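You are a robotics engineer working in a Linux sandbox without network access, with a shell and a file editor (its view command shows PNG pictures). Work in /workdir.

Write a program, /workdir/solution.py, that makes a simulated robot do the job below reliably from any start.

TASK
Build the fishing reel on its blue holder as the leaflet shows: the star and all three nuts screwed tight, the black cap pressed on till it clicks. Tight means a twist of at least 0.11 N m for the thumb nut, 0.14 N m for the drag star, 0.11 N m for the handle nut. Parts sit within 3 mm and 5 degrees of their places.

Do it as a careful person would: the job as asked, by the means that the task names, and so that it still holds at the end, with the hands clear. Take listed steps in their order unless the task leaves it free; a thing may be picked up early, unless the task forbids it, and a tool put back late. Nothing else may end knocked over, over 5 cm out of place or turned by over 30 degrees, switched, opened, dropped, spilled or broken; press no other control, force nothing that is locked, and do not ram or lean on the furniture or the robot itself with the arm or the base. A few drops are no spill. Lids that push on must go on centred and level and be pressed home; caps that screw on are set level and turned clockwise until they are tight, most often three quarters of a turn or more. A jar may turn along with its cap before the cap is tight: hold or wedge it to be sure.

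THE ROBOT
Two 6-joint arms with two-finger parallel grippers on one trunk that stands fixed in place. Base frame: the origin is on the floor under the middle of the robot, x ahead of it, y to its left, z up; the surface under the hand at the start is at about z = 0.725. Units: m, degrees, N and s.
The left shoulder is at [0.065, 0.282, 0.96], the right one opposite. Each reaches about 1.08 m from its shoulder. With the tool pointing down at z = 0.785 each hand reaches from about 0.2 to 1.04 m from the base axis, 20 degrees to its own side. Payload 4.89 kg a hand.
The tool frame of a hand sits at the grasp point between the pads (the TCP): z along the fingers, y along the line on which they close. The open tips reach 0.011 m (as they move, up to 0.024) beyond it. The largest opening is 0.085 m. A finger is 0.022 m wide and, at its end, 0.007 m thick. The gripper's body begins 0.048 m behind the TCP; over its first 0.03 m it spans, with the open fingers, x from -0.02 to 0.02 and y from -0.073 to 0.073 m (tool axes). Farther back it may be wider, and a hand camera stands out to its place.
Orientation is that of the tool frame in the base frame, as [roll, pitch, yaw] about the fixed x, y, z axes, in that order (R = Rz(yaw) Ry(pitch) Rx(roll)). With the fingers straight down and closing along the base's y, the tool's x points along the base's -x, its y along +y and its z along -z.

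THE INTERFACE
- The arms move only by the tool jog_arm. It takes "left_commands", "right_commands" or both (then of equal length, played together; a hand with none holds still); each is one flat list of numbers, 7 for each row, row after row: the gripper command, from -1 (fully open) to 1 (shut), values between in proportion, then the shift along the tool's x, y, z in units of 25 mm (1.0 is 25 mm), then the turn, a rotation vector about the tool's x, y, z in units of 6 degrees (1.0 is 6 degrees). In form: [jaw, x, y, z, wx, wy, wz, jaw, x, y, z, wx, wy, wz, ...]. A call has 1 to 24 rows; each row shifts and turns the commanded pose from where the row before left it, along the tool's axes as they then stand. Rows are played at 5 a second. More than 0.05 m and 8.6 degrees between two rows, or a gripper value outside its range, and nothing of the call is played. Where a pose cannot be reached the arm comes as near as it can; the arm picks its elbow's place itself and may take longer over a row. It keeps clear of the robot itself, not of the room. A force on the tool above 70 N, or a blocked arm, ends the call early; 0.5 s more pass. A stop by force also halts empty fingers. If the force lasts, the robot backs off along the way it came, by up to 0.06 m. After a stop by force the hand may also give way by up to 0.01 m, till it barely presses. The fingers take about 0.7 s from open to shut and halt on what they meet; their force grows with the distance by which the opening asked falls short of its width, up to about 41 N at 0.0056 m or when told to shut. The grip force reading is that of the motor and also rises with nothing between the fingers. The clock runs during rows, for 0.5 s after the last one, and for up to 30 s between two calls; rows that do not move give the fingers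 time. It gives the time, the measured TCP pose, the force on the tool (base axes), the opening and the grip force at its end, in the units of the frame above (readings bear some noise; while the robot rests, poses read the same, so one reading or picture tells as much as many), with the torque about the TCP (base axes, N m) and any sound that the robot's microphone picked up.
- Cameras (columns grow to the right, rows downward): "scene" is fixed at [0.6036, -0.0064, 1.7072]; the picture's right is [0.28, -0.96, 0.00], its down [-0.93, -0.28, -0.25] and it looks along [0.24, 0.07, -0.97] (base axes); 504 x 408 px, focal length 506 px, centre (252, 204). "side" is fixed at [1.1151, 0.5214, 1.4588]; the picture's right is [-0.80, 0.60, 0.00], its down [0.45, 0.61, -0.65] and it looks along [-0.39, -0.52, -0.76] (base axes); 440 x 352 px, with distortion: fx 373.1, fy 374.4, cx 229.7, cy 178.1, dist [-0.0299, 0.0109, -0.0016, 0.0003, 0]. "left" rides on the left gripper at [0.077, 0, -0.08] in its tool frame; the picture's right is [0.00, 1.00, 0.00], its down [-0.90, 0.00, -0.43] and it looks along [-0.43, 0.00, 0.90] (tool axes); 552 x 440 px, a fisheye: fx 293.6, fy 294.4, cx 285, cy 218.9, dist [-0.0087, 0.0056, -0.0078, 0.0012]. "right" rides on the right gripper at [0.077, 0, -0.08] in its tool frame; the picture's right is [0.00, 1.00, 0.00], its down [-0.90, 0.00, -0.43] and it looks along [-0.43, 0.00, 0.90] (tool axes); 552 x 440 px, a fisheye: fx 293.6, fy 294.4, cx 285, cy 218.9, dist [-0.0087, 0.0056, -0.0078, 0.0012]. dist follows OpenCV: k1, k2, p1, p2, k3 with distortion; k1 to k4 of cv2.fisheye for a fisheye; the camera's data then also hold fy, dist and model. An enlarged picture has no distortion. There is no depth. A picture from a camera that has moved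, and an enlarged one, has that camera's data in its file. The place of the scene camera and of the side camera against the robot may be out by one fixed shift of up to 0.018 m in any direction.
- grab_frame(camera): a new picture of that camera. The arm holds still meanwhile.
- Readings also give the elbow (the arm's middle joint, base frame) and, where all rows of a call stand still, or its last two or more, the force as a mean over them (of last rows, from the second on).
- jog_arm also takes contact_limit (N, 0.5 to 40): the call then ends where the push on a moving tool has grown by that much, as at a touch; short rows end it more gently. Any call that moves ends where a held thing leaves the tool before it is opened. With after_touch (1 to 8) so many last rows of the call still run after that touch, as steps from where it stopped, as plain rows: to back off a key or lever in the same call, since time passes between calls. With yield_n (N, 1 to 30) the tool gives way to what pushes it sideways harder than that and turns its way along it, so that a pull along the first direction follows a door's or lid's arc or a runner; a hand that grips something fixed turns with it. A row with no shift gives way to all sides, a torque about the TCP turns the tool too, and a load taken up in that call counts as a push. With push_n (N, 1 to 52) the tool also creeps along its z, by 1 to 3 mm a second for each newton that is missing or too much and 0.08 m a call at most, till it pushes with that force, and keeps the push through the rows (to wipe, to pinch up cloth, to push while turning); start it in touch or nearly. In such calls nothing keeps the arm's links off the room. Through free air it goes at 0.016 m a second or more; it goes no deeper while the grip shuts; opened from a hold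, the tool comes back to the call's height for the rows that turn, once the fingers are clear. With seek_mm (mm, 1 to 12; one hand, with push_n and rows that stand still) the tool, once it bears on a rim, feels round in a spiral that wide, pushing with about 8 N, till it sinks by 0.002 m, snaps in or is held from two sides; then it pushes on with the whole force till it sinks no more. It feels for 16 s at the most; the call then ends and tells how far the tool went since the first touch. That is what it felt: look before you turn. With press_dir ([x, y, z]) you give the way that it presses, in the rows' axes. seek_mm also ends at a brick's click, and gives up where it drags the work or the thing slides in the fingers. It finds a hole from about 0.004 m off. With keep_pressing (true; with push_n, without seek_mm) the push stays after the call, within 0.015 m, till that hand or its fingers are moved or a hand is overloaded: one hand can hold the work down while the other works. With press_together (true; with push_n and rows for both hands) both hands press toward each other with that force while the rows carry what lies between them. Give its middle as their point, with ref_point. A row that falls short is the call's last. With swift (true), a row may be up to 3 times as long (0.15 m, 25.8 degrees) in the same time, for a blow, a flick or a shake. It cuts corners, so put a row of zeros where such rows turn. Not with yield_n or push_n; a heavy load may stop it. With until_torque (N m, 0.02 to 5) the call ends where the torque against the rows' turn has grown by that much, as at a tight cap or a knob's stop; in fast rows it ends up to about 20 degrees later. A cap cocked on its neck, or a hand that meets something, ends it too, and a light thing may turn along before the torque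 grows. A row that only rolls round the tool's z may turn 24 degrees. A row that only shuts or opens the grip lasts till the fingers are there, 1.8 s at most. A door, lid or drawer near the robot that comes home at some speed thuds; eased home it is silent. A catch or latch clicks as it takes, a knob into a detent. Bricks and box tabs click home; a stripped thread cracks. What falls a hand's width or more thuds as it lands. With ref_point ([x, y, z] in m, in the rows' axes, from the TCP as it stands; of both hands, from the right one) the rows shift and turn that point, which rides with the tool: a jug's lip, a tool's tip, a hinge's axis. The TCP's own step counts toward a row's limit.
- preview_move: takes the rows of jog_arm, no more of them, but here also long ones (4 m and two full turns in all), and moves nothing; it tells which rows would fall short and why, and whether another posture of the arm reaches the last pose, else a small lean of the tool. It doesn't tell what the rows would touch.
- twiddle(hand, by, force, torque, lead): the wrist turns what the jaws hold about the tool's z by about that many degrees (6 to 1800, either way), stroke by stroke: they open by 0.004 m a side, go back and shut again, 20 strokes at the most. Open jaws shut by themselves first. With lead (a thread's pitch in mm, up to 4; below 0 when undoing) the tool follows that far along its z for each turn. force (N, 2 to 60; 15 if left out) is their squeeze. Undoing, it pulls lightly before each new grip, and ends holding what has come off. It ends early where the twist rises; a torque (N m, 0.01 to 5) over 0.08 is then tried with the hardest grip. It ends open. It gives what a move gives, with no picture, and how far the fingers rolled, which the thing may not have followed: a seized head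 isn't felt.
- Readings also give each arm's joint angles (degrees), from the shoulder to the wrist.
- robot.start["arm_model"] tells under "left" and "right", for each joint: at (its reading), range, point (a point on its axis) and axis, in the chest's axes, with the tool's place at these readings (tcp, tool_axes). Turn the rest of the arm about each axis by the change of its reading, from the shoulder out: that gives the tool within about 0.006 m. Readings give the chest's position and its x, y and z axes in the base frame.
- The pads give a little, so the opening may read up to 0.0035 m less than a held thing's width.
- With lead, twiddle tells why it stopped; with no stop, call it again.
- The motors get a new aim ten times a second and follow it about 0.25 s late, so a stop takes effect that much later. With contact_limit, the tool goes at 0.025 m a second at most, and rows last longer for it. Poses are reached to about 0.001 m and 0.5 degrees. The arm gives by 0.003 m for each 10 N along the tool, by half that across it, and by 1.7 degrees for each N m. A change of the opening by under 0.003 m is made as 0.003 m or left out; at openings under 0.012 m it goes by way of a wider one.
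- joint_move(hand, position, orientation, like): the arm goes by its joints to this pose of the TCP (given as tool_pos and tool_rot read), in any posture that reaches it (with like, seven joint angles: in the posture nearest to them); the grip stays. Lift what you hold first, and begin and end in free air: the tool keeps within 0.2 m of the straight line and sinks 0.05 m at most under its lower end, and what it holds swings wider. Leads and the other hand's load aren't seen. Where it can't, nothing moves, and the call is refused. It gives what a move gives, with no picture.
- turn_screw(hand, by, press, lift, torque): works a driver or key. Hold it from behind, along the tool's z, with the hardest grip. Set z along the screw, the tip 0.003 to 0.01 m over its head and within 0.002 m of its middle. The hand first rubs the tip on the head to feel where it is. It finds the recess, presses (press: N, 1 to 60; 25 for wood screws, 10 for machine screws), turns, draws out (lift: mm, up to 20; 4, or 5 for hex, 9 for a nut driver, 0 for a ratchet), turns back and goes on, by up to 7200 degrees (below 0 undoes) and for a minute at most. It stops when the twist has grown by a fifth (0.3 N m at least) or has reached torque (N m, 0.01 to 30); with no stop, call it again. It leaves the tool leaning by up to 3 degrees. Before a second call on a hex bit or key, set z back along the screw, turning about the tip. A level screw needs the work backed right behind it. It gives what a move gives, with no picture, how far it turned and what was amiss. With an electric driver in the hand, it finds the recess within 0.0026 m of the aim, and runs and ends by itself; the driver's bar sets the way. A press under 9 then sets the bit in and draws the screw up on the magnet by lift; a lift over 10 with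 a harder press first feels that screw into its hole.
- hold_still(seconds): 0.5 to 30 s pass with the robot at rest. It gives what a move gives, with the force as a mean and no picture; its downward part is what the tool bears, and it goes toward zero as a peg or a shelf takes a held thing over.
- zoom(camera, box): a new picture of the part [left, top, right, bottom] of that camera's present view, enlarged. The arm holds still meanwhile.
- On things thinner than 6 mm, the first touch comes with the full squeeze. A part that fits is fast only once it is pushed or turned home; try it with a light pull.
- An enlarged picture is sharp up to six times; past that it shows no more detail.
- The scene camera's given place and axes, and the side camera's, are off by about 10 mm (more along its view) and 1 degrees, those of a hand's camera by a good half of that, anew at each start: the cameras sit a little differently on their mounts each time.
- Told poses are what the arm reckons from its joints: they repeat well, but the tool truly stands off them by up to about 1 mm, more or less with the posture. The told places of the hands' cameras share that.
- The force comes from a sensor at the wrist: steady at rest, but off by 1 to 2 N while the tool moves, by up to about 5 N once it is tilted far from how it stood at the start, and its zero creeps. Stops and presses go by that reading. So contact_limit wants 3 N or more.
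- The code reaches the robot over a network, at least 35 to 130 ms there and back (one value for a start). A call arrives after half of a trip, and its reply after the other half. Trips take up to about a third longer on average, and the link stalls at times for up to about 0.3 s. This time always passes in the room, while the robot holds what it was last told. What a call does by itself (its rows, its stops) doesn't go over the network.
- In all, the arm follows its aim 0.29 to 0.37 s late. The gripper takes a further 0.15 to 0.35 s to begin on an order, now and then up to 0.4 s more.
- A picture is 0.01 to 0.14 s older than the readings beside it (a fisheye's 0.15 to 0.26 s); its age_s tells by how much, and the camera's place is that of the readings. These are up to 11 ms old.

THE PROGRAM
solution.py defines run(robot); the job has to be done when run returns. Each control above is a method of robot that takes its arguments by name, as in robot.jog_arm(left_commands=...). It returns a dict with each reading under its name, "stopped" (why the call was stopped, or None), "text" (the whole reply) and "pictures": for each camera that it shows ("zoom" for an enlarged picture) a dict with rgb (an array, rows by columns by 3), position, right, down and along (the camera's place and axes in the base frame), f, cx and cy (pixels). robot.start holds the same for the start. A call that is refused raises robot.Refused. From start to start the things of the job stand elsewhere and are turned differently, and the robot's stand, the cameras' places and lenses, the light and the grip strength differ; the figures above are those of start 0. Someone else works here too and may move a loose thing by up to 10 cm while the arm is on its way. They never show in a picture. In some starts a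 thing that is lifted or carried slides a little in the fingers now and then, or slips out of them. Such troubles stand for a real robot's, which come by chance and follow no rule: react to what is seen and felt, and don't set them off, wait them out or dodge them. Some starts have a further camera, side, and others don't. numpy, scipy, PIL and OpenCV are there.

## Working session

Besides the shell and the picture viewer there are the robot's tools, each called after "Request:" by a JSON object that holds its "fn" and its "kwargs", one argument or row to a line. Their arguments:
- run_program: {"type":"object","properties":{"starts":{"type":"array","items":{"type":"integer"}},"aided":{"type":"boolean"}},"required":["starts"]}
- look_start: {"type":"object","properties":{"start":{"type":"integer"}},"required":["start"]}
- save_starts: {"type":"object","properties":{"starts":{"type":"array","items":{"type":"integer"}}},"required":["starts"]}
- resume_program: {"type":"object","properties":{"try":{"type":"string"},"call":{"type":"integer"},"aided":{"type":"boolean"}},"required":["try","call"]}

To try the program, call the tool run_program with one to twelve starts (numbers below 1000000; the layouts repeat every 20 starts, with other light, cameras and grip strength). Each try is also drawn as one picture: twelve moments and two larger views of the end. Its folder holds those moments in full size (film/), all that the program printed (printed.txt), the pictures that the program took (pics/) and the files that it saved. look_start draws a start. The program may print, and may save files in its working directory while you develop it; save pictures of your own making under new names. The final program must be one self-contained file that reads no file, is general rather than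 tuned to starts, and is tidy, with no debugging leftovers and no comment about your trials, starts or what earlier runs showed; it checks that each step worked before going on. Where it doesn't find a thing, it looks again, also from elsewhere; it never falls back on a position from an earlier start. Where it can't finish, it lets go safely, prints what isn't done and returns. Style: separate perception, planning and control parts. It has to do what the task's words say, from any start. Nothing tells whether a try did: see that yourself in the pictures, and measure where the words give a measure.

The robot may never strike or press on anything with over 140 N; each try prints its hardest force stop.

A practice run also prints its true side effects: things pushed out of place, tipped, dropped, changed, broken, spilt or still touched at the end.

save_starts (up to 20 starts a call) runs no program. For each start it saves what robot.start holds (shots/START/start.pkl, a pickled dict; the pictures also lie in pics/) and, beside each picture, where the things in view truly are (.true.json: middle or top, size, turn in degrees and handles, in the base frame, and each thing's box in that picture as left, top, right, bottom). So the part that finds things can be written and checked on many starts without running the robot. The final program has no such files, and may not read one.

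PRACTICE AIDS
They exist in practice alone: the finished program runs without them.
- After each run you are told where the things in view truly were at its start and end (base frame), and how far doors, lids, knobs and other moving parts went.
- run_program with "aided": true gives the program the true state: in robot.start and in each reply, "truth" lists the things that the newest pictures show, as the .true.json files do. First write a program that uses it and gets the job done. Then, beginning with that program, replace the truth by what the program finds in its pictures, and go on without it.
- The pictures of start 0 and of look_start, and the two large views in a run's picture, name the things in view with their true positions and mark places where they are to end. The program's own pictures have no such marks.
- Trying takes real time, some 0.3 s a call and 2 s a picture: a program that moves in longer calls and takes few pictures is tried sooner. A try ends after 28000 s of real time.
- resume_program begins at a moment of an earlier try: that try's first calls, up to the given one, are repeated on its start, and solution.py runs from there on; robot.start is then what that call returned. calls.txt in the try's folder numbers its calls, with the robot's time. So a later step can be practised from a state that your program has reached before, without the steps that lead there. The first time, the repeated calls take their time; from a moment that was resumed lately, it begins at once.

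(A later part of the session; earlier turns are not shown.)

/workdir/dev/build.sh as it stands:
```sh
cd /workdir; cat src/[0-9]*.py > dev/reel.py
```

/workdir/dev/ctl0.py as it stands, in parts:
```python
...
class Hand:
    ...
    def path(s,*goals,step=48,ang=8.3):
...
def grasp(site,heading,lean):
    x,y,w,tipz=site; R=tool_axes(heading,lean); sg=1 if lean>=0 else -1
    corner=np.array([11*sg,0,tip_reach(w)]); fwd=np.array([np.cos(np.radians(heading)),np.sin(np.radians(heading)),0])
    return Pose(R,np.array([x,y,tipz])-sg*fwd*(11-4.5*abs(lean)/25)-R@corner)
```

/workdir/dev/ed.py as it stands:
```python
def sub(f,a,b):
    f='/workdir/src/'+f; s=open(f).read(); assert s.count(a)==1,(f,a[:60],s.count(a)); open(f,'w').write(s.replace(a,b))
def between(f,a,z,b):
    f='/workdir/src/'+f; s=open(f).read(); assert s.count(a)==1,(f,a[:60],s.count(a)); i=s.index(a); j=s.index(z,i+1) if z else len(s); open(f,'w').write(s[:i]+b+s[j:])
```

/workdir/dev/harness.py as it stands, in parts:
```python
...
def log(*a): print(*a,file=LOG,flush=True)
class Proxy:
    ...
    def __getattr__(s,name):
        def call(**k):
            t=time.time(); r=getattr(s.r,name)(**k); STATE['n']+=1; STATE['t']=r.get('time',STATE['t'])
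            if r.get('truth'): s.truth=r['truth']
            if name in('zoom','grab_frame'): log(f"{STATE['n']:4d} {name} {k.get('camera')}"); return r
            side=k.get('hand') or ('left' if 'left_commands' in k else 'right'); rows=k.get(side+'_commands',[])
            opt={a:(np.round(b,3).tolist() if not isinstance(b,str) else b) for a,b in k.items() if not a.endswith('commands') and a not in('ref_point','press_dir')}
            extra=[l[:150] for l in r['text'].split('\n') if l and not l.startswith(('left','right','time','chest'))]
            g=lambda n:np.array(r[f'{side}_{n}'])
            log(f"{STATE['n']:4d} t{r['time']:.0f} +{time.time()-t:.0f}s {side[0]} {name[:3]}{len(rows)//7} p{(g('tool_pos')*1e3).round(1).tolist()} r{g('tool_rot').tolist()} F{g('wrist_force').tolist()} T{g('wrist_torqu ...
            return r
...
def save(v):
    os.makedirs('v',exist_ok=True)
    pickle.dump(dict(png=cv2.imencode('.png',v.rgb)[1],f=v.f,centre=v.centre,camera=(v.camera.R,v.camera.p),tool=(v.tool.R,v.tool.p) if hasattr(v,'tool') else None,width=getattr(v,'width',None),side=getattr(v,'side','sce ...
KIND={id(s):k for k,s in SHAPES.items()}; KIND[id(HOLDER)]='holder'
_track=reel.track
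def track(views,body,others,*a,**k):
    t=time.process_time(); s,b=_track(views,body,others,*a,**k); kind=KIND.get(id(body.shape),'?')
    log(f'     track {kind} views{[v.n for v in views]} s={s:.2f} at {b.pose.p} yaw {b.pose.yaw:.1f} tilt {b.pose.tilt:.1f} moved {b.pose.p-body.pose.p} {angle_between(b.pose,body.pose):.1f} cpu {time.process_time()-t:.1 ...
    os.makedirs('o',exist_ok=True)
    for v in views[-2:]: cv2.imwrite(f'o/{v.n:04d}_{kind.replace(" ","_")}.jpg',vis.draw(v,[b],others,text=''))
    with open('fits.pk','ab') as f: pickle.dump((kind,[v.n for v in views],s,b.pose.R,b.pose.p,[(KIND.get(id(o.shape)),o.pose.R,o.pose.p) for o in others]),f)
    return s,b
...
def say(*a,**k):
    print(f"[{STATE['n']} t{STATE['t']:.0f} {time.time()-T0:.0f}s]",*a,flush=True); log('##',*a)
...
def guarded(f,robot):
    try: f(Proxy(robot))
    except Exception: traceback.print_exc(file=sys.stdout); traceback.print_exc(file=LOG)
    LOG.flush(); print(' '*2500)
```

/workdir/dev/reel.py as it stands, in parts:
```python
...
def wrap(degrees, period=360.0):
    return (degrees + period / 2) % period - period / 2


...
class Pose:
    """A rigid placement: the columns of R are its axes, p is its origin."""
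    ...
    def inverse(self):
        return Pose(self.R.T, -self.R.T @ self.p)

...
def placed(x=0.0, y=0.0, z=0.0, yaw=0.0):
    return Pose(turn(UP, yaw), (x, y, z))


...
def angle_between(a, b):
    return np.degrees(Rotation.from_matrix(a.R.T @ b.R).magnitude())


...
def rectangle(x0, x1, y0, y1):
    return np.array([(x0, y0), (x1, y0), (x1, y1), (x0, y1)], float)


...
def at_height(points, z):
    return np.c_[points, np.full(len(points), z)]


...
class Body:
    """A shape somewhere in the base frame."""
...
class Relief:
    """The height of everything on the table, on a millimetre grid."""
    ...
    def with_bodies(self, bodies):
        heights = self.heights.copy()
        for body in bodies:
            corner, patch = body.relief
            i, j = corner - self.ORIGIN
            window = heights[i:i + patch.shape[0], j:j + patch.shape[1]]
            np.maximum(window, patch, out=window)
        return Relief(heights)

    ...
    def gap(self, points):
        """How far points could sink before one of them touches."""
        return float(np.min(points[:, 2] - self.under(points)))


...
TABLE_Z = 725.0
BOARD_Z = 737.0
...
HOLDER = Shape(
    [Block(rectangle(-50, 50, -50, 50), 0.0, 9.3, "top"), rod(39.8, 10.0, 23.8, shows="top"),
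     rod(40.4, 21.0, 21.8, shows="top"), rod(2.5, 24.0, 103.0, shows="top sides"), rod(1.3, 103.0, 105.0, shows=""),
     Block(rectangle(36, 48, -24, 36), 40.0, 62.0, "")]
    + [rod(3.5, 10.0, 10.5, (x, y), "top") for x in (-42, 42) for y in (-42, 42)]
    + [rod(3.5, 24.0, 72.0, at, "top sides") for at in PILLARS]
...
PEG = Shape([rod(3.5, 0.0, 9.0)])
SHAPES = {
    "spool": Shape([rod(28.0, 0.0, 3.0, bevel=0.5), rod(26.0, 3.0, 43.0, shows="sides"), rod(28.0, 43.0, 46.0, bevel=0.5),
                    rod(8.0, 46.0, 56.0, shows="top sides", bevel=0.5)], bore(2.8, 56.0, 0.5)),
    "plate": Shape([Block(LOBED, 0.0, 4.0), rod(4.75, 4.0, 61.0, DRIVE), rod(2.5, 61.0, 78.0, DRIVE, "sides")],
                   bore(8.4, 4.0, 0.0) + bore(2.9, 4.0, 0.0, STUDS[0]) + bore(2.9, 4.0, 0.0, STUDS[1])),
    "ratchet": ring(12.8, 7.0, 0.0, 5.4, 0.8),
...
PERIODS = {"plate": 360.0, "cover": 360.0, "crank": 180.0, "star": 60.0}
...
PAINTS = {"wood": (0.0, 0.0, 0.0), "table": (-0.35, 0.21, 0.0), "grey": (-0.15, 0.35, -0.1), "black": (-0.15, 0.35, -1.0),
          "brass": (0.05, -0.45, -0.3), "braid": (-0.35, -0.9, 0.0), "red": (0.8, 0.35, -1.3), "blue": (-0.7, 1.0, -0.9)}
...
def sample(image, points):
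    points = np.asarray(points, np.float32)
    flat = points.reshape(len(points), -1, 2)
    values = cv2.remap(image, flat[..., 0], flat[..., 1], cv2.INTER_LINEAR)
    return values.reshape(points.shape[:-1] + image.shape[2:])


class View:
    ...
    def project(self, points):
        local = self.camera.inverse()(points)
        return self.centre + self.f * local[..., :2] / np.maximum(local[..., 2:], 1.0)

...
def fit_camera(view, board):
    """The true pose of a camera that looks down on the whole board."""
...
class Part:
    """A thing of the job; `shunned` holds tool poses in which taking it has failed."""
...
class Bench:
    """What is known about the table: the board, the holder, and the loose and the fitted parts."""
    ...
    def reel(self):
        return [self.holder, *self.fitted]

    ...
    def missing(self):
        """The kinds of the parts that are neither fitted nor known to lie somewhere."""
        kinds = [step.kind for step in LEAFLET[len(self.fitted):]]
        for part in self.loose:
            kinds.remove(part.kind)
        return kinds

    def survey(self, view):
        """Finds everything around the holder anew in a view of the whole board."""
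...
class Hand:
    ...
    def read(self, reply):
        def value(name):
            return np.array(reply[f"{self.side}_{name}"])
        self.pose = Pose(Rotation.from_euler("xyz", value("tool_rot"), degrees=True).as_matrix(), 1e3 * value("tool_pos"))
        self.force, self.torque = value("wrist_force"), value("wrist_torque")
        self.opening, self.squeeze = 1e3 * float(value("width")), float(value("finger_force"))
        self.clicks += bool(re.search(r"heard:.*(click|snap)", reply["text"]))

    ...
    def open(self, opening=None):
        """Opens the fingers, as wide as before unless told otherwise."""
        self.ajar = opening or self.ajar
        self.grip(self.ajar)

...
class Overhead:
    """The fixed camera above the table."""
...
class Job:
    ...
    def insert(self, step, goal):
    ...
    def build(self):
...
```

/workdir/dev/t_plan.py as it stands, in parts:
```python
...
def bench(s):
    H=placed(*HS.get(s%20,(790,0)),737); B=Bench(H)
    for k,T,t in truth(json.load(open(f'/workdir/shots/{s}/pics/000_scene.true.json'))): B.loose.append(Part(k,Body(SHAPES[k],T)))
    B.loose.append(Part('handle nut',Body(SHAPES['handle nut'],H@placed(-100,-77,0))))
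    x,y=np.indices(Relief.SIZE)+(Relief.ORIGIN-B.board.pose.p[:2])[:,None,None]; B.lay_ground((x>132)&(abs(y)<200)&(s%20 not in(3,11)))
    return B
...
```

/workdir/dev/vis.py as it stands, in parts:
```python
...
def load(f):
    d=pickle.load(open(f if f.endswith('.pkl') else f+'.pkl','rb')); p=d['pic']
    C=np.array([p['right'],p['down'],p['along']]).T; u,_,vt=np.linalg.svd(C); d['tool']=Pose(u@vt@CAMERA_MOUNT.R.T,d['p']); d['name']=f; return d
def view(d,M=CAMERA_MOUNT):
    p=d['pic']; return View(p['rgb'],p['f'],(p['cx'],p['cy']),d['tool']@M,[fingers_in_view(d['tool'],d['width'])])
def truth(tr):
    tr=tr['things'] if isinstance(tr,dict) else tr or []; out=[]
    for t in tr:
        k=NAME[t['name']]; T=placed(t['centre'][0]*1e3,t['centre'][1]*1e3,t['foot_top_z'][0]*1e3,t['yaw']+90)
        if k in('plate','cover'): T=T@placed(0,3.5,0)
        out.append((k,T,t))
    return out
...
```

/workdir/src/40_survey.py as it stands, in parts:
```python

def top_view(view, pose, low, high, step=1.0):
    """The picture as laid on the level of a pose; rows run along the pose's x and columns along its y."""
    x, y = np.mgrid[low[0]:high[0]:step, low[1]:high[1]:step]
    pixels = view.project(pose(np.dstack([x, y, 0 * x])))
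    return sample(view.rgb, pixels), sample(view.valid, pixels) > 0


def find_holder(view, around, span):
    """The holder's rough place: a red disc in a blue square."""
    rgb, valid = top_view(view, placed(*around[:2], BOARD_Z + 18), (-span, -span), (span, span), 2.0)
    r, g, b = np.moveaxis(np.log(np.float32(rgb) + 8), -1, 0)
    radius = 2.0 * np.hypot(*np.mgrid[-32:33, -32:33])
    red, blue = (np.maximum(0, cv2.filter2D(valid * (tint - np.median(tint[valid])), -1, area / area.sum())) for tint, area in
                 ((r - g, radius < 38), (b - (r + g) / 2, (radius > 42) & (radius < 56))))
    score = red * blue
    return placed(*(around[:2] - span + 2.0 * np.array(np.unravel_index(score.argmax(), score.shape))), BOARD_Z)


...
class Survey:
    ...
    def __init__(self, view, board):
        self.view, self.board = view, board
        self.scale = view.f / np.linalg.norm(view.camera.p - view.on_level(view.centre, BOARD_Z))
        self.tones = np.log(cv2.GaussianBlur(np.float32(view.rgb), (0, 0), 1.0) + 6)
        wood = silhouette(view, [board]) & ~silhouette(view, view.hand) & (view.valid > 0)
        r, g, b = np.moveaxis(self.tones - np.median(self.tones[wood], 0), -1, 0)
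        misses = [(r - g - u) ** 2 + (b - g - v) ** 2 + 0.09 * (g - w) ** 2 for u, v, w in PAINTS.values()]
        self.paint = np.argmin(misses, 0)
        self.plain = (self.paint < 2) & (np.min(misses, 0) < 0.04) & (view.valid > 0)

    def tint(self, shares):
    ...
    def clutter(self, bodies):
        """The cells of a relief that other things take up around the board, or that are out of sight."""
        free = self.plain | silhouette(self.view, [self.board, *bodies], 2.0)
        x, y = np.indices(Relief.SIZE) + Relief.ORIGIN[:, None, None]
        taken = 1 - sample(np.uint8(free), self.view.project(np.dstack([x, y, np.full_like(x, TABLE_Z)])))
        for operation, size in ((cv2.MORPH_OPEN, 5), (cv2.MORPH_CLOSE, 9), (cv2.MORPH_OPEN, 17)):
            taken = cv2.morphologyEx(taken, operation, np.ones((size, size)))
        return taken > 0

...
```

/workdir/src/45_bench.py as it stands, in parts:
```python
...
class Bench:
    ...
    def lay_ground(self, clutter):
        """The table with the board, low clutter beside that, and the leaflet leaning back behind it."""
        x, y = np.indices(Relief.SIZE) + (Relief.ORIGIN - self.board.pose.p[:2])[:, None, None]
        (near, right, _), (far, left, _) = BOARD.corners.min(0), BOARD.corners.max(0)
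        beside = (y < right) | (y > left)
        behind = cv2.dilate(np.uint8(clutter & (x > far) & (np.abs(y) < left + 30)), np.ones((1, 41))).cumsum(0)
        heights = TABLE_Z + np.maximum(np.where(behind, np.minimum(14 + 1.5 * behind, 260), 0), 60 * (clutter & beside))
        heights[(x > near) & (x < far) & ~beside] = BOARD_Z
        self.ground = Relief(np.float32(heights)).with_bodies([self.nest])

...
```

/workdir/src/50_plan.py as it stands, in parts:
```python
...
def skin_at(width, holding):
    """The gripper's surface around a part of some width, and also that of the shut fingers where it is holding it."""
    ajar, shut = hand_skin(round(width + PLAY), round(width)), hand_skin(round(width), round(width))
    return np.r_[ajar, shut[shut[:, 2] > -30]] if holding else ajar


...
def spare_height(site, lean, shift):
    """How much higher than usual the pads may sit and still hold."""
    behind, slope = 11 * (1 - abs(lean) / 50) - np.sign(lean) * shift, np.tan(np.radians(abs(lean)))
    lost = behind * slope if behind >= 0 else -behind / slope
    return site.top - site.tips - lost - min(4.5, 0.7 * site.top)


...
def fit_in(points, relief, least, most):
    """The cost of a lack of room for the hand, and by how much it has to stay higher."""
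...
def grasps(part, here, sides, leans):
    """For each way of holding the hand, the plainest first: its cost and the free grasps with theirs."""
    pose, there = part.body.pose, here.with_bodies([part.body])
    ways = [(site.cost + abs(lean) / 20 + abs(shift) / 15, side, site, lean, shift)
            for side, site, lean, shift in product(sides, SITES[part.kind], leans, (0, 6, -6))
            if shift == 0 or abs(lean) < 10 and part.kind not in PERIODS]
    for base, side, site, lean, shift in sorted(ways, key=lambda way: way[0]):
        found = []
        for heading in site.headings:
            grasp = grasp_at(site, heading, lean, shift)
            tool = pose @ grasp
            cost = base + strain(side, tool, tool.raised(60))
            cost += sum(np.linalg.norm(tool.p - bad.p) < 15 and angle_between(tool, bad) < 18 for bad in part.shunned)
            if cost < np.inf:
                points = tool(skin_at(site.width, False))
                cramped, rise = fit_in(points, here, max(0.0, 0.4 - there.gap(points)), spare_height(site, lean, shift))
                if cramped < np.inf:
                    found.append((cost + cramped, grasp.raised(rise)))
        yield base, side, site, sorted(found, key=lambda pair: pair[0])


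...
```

```bash
cd /workdir/dev; python3 - <<'EOF'
from ed import *
sub('50_plan.py','''                points = tool(skin_at(site.width, False))
                cramped, rise = fit_in(points, here, max(0.0, 0.4 - there.gap(points)), spare_height(site, lean, shift))
''','''                least = max(0.0, 0.4 - there.gap(tool(skin_at(site.width, False))))
                cramped, rise = fit_in(tool(skin_at(site.width, True)), here, least, spare_height(site, lean, shift))
''')
s=open('harness.py').read()
s=s.replace("""            if r.get('truth'): s.truth=r['truth']""","""            if r.get('truth'): STATE['truth']=s.truth=r['truth']
            if name=='zoom' and k['camera']!='scene' and not r.get('truth'): STATE['truth']=None""")
s=s.replace("""side=getattr(v,'side','scene')),open(""","""side=getattr(v,'side','scene'),truth=STATE.get('truth')),open(""")
s=s.replace("""cpu {time.process_time()-t:.1f}')
    os.makedirs('o'""","""cpu {time.process_time()-t:.1f}'+against(kind,b))
    os.makedirs('o'""")
s=s.replace("_track=reel.track\n","""def against(kind,b):
    T=[(T,t) for k,T,t in vis.truth(STATE.get('truth')) if k==kind]
    if not T: return ''
    T,t=min(T,key=lambda a:np.linalg.norm(a[0].p-b.pose.p)); return f" ERR {b.pose.p-T.p} {wrap(b.pose.yaw-T.yaw,PERIODS.get(kind,360)):.1f}"
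_track=reel.track
""")
s+='''
def wrapm(cls,name,fmt,loud=False):
    f=getattr(cls,name)
    def g(*a,**k):
        r=f(*a,**k); (say if loud else log)('##' if not loud else '',name,fmt(r,*a,**k)); return r
    setattr(cls,name,g)
_scan=Overhead.scan
def scan(s,*a):
    v=_scan(s,*a); v.n=STATE['n']; save(v); return v
Overhead.scan=scan
def dump(J,tag):
    B=J.bench; P=lambda p:(p.kind,p.body.pose.R,p.body.pose.p)
    pickle.dump(dict(board=(B.board.pose.R,B.board.pose.p),holder=P(B.holder),loose=[P(p) for p in B.loose],fitted=[P(p) for p in B.fitted],pegs=[b.pose.p for b in B.pegs],ground=cv2.imencode('.png',np.uint16(B.ground.heights*10))[1],
        mounts={k:(h.mount.R,h.mount.p) for k,h in J.hands.items()},cam=(J.overhead.camera.R,J.overhead.camera.p),lens={k:dict(h.lens,rgb=h.lens['rgb'][...,:0]) for k,h in J.hands.items()}),open(f'state_{tag}.pk','wb'))
def restore(robot,f):
    d=pickle.load(open(f,'rb')); st=pickle.load(open('/workdir/shots/6/start.pkl','rb')); robot.start=dict(robot.start,pictures=dict(st['pictures'],**d['lens']))
    robot.start.update({k:v for k,v in robot.hold_still(seconds=0.5).items() if k!='pictures'})
    J=Job(robot); B=J.bench=Bench(Pose(*d['board'])); mk=lambda k,R,p:Part(k,Body(SHAPES.get(k,HOLDER),Pose(R,p)))
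    B.holder=J.sought=mk(*d['holder']); B.loose=[mk(*a) for a in d['loose']]; B.fitted=[mk(*a) for a in d['fitted']]; B.pegs=[Body(PEG,placed(*p)) for p in d['pegs']]; B.ground=Relief(np.float32(cv2.imdecode(d['ground'],-1))/10)
    for k,h in J.hands.items(): h.mount=Pose(*d['mounts'][k]); h.asked=h.ajar=h.opening
    J.overhead.camera=Pose(*d['cam']); return J
_do=Job.do
def do(J,number,step):
    log('## DO',number,step.kind,'call',STATE['n'],f'real {time.time()-T0:.0f}'); dump(J,f"{STATE['n']:04d}_{number}"); return _do(J,number,step)
Job.do=do
wrapm(Job,'take',lambda r,J,h,p,c:f"{p.kind} {h.side} lean {180-c.grasp.tilt:.0f} cost {c.cost:.1f} drop {c.drop:.1f} grasp err {J.load.grasp.p-c.grasp.p} {angle_between(J.load.grasp,c.grasp):.1f}")
wrapm(Job,'descend',lambda r,J,st,g:f"{st.kind} {r} at {J.load.part.body.pose.p-g.p} hand {(J.load.hand.pose.p-(g@J.load.grasp).p)}")
wrapm(Hand,'feel_round',lambda r,h,*a:f"{r}",True)
wrapm(Hand,'stroke',lambda r,h,c,sp,tw:f"{r} span {sp:.0f}")
wrapm(Bench,'survey',lambda r,B,v:f"{[(p.kind,*np.round(p.body.pose.p).tolist(),round(p.body.pose.tilt)) for p in B.loose]} missing {B.missing()}")
_cg=Job.check_grasp
def cg(J):
    g=J.load.grasp; _cg(J); d=g.inverse()@J.load.grasp; n=J.load.grasp.inverse().p-g.inverse().p
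    if np.linalg.norm(n)>1.5 or angle_between(g,J.load.grasp)>2.5: say('SLID',J.load.part.kind,n,Rotation.from_matrix(d.R).as_rotvec(degrees=True))
Job.check_grasp=cg
'''
open('harness.py','w').write(s)
EOF
sh build.sh; cat > exp7.py <<'EOF'
from harness import *
import resource
def main(robot):
    J=Job(robot); J.build(); dump(J,'end'); say('END fitted',len(J.bench.fitted),'rss',resource.getrusage(0).ru_maxrss//1024)
def run(robot): guarded(main,robot)
EOF
cat > ../solution.py <<'EOF'
import sys; sys.path.insert(0,'/workdir/dev')
from exp7 import run
EOF
cd /tmp && mkdir -p tt && cd tt && python3 - <<'EOF'
import sys; sys.path.insert(0,'/workdir/dev')
import exp7, resource
from vis import *
# scan dry test on a stored glance
st=pickle.load(open('/workdir/shots/6/start.pkl','rb')); pic=st['pictures']['scene']
class R:
    start=st; n=0
    def grab_frame(s,camera): return {'pictures':{'scene':pic}}
    def zoom(s,camera,box):
        s.n+=1; l,t,r,b=box; k=504/(r-l); im=cv2.resize(pic['rgb'][t:b,l:r],None,fx=k,fy=k); return {'pictures':{'zoom':dict(pic,rgb=im,f=pic['f']*k,cx=(pic['cx']-l)*k,cy=(pic['cy']-t)*k)}}
r=R(); O=Overhead(r); v=O.scan(np.array([790-215,-440.]),np.array([990,440.])); print(r.n,v.rgb.shape,v.valid.mean()); cv2.imwrite('/workdir/tmp/m.png',cv2.resize(v.rgb[...,::-1],None,fx=.5,fy=.5))
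B=Bench(placed(790,0,737)); s,v.camera=fit_camera(v,B.board); t=time.process_time(); B.survey(v); print(s,time.process_time()-t,B.missing(),resource.getrusage(0).ru_maxrss//1024)
EOF
```

```text
15 (871, 1848, 3) 0.9898869786929488
0.44163005899086893 45.093775463 ['carbon washer', 'handle nut'] 462
```

View /workdir/tmp/m.png

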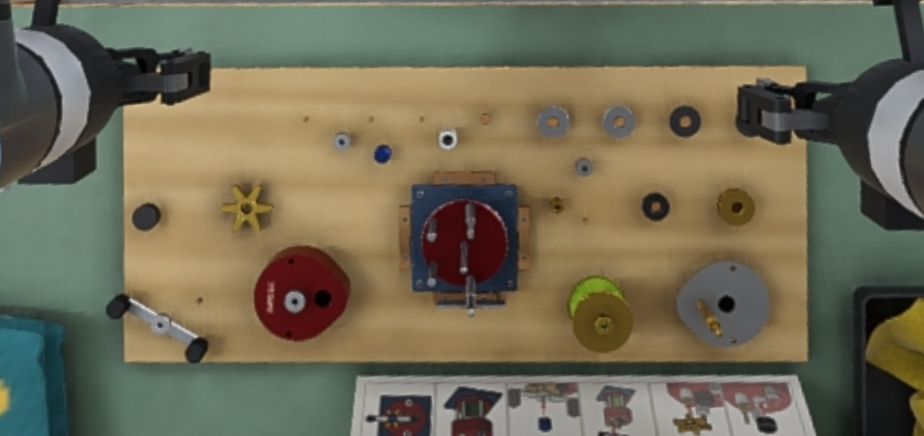

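```bash
cd /workdir/dev; python3 - <<'EOF'
from ed import *
sub('40_survey.py','''        misses = [(r - g - u) ** 2 + (b - g - v) ** 2 + 0.09 * (g - w) ** 2 for u, v, w in PAINTS.values()]
        self.paint = np.argmin(misses, 0)
        self.plain = (self.paint < 2) & (np.min(misses, 0) < 0.04) & (view.valid > 0)
''','''        self.paint, least = np.zeros_like(view.valid), np.full_like(g, np.inf)
        for number, (u, v, w) in enumerate(PAINTS.values()):
            miss = (r - g - u) ** 2 + (b - g - v) ** 2 + 0.09 * (g - w) ** 2
            self.paint[miss < least], least = number, np.minimum(miss, least)
        self.plain = (self.paint < 2) & (least < 0.04) & (view.valid > 0)
''')
sub('40_survey.py','''        x, y = np.indices(Relief.SIZE) + Relief.ORIGIN[:, None, None]
        taken = 1 - sample(np.uint8(free), self.view.project(np.dstack([x, y, np.full_like(x, TABLE_Z)])))
''','''        taken = 1 - top_view(self.view, np.uint8(free), placed(*Relief.ORIGIN, TABLE_Z), Relief.SIZE)
''')
between('35_track.py','def top_view','    r, g, b = np.moveaxis','''def top_view(view, image, corner, size, step=1.0):
    """An image of a view as laid on the level of a pose; rows run along the pose's x and columns along its y."""
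    cells = np.float32(rectangle(0, 100, 0, 100))
    onto = cv2.getPerspectiveTransform(np.float32(view.project(corner(at_height(step * cells, 0.0)))), cells[:, ::-1].copy())
    return cv2.warpPerspective(image, onto, size[::-1])


def find_holder(view, around, span):
    """The holder's rough place: a red disc in a blue square."""
    rgb, valid = (top_view(view, image, placed(*(around[:2] - span), BOARD_Z + 18), (int(span),) * 2, 2.0)
                  for image in (view.rgb, view.valid))
    valid = valid > 0
''')
sub('45_bench.py','''        x, y = np.indices(Relief.SIZE) + (Relief.ORIGIN - self.board.pose.p[:2])[:, None, None]
''','''        corner = Relief.ORIGIN - self.board.pose.p[:2]
        x, y = np.ix_(*(first + np.arange(count) for first, count in zip(corner, Relief.SIZE)))
''')
sub('45_bench.py','np.ones((1, 41))).cumsum(0)','np.ones((1, 41))).cumsum(0, np.float32)')
sub('45_bench.py','''heights = TABLE_Z + np.maximum(np.where(behind, np.minimum(14 + 1.5 * behind, 260), 0), 60 * (clutter & beside))
''','''heights = TABLE_Z + np.minimum(14 + 1.5 * behind, 260) * (behind > 0)
        heights[clutter & beside & (heights < TABLE_Z + 60)] = TABLE_Z + 60
''')
sub('45_bench.py','Relief(np.float32(heights))','Relief(heights)')
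s=open('harness.py').read()
s+='''
import fcntl,ctypes,gc
def locked(f):
    def g(*a,**k):
        with open('/tmp/survey.lock','w') as L:
            fcntl.flock(L,fcntl.LOCK_EX); r=f(*a,**k); gc.collect(); ctypes.CDLL('libc.so.6').malloc_trim(0); return r
    return g
Bench.survey=locked(Bench.survey)
'''
open('harness.py','w').write(s)
EOF
sh build.sh; cd /tmp/tt; python3 m.py; python3 -c "
import sys; sys.path.insert(0,'/workdir/dev')
import exp7,reel; print(reel.Bench(reel.placed(790,0,737)).ground.heights.dtype); exp7.locked(lambda:1)()"
```

```text
import ['94636', '94636', '44364']
bench ['186552', '160828', '108344']
view ['186552', '163252', '108384']
cam ['263088', '263088', '205852']
survey ['269572', '269572', '212144']
find ['317248', '317248', '256740']
float32
Traceback (most recent call last):
  File "<stdin>", line 15, in <module>
  File "/workdir/dev/ed.py", line 4, in between
    f='/workdir/src/'+f; s=open(f).read(); assert s.count(a)==1,(f,a[:60],s.count(a)); i=s.index(a); j=s.index(z,i+1) if z else len(s); open(f,'w').write(s[:i]+b+s[j:])
                                                  ^^^^^^^^^^^^^
AssertionError: ('/workdir/src/35_track.py', 'def top_view', 0)
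Traceback (most recent call last):
  File "/tmp/tt/m.py", line 9, in <module>
    s,v.camera=fit_camera(v,B.board); rss('cam'); S=Survey(v,B.board); rss('survey'); B.loose=S.find(B.missing(),B.ground,B.bodies()+[B.nest],False); rss('find'); c=S.clutter(B.bodies()); rss('clutter'); B.lay_ground(c); S.pegs(B.bodies()); rss('pegs'); print(B.missing()); del S,v,c,scan,rgb,ok; rss('del')
                                                                                                                                                                     ~~~~~~~~~^^^^^^^^^^^^
  File "/workdir/dev/reel.py", line 765, in clutter
    taken = 1 - top_view(self.view, np.uint8(free), placed(*Relief.ORIGIN, TABLE_Z), Relief.SIZE)
                ~~~~~~~~^^^^^^^^^^^^^^^^^^^^^^^^^^^^^^^^^^^^^^^^^^^^^^^^^^^^^^^^^^^^^^^^^^^^^^^^^
  File "/workdir/dev/reel.py", line 681, in top_view
    x, y = np.mgrid[low[0]:high[0]:step, low[1]:high[1]:step]
                    ~~~^^^
TypeError: 'Pose' object is not subscriptable
Traceback (most recent call last):
  File "<string>", line 3, in <module>
    import exp7,reel; print(reel.Bench(reel.placed(790,0,737)).ground.heights.dtype); exp7.locked(lambda:1)()
                                                                                      ^^^^^^^^^^^
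AttributeError: module 'exp7' has no attribute 'locked'
```

```bash
cd /workdir/dev; python3 - <<'EOF'
from ed import *
between('30_fit.py','def top_view','    r, g, b = np.moveaxis','''def top_view(view, image, corner, size, step=1.0):
    """An image of a view as laid on the level of a pose; rows run along the pose's x and columns along its y."""
    cells = np.float32(rectangle(0, 100, 0, 100))
    onto = cv2.getPerspectiveTransform(np.float32(view.project(corner(at_height(step * cells, 0.0)))), cells[:, ::-1].copy())
    return cv2.warpPerspective(image, onto, size[::-1])


def find_holder(view, around, span):
    """The holder's rough place: a red disc in a blue square."""
    rgb, valid = (top_view(view, image, placed(*(around[:2] - span), BOARD_Z + 18), (int(span),) * 2, 2.0)
                  for image in (view.rgb, view.valid))
    valid = valid > 0
''')
sub('45_bench.py','''        x, y = np.indices(Relief.SIZE) + (Relief.ORIGIN - self.board.pose.p[:2])[:, None, None]
''','''        corner = Relief.ORIGIN - self.board.pose.p[:2]
        x, y = np.ix_(*(first + np.arange(count) for first, count in zip(corner, Relief.SIZE)))
''')
sub('45_bench.py','np.ones((1, 41))).cumsum(0)','np.ones((1, 41))).cumsum(0, np.float32)')
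sub('45_bench.py','''heights = TABLE_Z + np.maximum(np.where(behind, np.minimum(14 + 1.5 * behind, 260), 0), 60 * (clutter & beside))
''','''heights = TABLE_Z + np.minimum(14 + 1.5 * behind, 260) * (behind > 0)
        heights[clutter & beside & (heights < TABLE_Z + 60)] = TABLE_Z + 60
''')
sub('45_bench.py','Relief(np.float32(heights))','Relief(heights)')
s=open('harness.py').read()
s+='''
import fcntl,ctypes,gc
def locked(f):
    def g(*a,**k):
        with open('/tmp/survey.lock','w') as L:
            fcntl.flock(L,fcntl.LOCK_EX); r=f(*a,**k); gc.collect(); ctypes.CDLL('libc.so.6').malloc_trim(0); return r
    return g
Bench.survey=locked(Bench.survey)
'''
open('harness.py','w').write(s)
EOF
sh build.sh; cd /tmp/tt; python3 m.py; python3 -c "
import sys; sys.path.insert(0,'/workdir/dev')
import exp7,reel; print(reel.Bench(reel.placed(790,0,737)).ground.heights.dtype); exp7.locked(lambda:1)()"; rm -f /tmp/survey.lock
```

```text
import ['94568', '94568', '44368']
bench ['186356', '160812', '108364']
view ['186356', '163248', '108404']
cam ['263084', '263084', '205872']
survey ['269568', '269568', '212164']
find ['317240', '317240', '256756']
float32Traceback (most recent call last):
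  File "<stdin>", line 2, in <module>
  File "/workdir/dev/ed.py", line 4, in between
    f='/workdir/src/'+f; s=open(f).read(); assert s.count(a)==1,(f,a[:60],s.count(a)); i=s.index(a); j=s.index(z,i+1) if z else len(s); open(f,'w').write(s[:i]+b+s[j:])
                                                  ^^^^^^^^^^^^^
AssertionError: ('/workdir/src/30_fit.py', 'def top_view', 0)
Traceback (most recent call last):
  File "/tmp/tt/m.py", line 9, in <module>
    s,v.camera=fit_camera(v,B.board); rss('cam'); S=Survey(v,B.board); rss('survey'); B.loose=S.find(B.missing(),B.ground,B.bodies()+[B.nest],False); rss('find'); c=S.clutter(B.bodies()); rss('clutter'); B.lay_ground(c); S.pegs(B.bodies()); rss('pegs'); print(B.missing()); del S,v,c,scan,rgb,ok; rss('del')
                                                                                                                                                                     ~~~~~~~~~^^^^^^^^^^^^
  File "/workdir/dev/reel.py", line 765, in clutter
    taken = 1 - top_view(self.view, np.uint8(free), placed(*Relief.ORIGIN, TABLE_Z), Relief.SIZE)
                ~~~~~~~~^^^^^^^^^^^^^^^^^^^^^^^^^^^^^^^^^^^^^^^^^^^^^^^^^^^^^^^^^^^^^^^^^^^^^^^^^
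  File "/workdir/dev/reel.py", line 681, in top_view
    x, y = np.mgrid[low[0]:high[0]:step, low[1]:high[1]:step]
                    ~~~^^^
TypeError: 'Pose' object is not subscriptable
Traceback (most recent call last):
  File "<string>", line 3, in <module>
    import exp7,reel; print(reel.Bench(reel.placed(790,0,737)).ground.heights.dtype); exp7.locked(lambda:1)()
                                                                                      ^^^^^^^^^^^
AttributeError: module 'exp7' has no attribute 'locked'
```

```bash
cd /workdir/dev; grep -l "def top_view" ../src/*; cat > /tmp/e2.py <<'EOF'
from ed import *
import glob,os
f=[os.path.basename(p) for p in glob.glob('/workdir/src/*.py') if 'def top_view' in open(p).read()][0]
between(f,'def top_view','    r, g, b = np.moveaxis','''def top_view(view, image, corner, size, step=1.0):
    """An image of a view as laid on the level of a pose; rows run along the pose's x and columns along its y."""
    cells = np.float32(rectangle(0, 100, 0, 100))
    onto = cv2.getPerspectiveTransform(np.float32(view.project(corner(at_height(step * cells, 0.0)))), cells[:, ::-1].copy())
    return cv2.warpPerspective(image, onto, size[::-1])


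def find_holder(view, around, span):
    """The holder's rough place: a red disc in a blue square."""
    rgb, valid = (top_view(view, image, placed(*(around[:2] - span), BOARD_Z + 18), (int(span),) * 2, 2.0)
                  for image in (view.rgb, view.valid))
    valid = valid > 0
''')
sub('45_bench.py','''        x, y = np.indices(Relief.SIZE) + (Relief.ORIGIN - self.board.pose.p[:2])[:, None, None]
''','''        corner = Relief.ORIGIN - self.board.pose.p[:2]
        x, y = np.ix_(*(first + np.arange(count) for first, count in zip(corner, Relief.SIZE)))
''')
sub('45_bench.py','np.ones((1, 41))).cumsum(0)','np.ones((1, 41))).cumsum(0, np.float32)')
sub('45_bench.py','''heights = TABLE_Z + np.maximum(np.where(behind, np.minimum(14 + 1.5 * behind, 260), 0), 60 * (clutter & beside))
''','''heights = TABLE_Z + np.minimum(14 + 1.5 * behind, 260) * (behind > 0)
        heights[clutter & beside & (heights < TABLE_Z + 60)] = TABLE_Z + 60
''')
sub('45_bench.py','Relief(np.float32(heights))','Relief(heights)')
s=open('harness.py').read()
s+='''
import fcntl,ctypes,gc
def locked(f):
    def g(*a,**k):
        with open('/tmp/survey.lock','w') as L:
            fcntl.flock(L,fcntl.LOCK_EX); r=f(*a,**k); gc.collect(); ctypes.CDLL('libc.so.6').malloc_trim(0); return r
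    return g
Bench.survey=locked(Bench.survey)
'''
open('harness.py','w').write(s)
EOF
PYTHONPATH=. python3 /tmp/e2.py && sh build.sh && cd /tmp/tt && python3 m.py && python3 -c "
import sys; sys.path.insert(0,'/workdir/dev')
import exp7,reel; print(reel.Bench(reel.placed(790,0,737)).ground.heights.dtype); exp7.locked(lambda:1)()"; rm -f /tmp/survey.lock
```

```text
../src/40_survey.py
import ['94864', '94864', '44376']
bench ['141180', '112856', '60188']
view ['141180', '126356', '71268']
cam ['254600', '215216', '157312']
survey ['261516', '261516', '203420']
find ['312600', '265176', '204000']
clutter ['312600', '265176', '204000']
pegs ['312600', '290548', '229308']
[]
del ['312600', '240244', '179004']
plan ['312600', '242352', '180792']
float32
```

```bash
cd /workdir/dev; python3 - <<'EOF'
s=open('harness.py').read()
s=s.replace("            t=time.time(); r=getattr(s.r,name)(**k)","            if time.time()-T0>STATE.get('limit',9000): raise RuntimeError('time limit')\n            t=time.time(); r=getattr(s.r,name)(**k)")
open('harness.py','w').write(s)
s=open('exp7.py').read().replace("    J=Job(robot); J.build()","    STATE['limit']=5000; J=Job(robot); J.build()"); open('exp7.py','w').write(s)
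EOF
```

```text
(no output)
```

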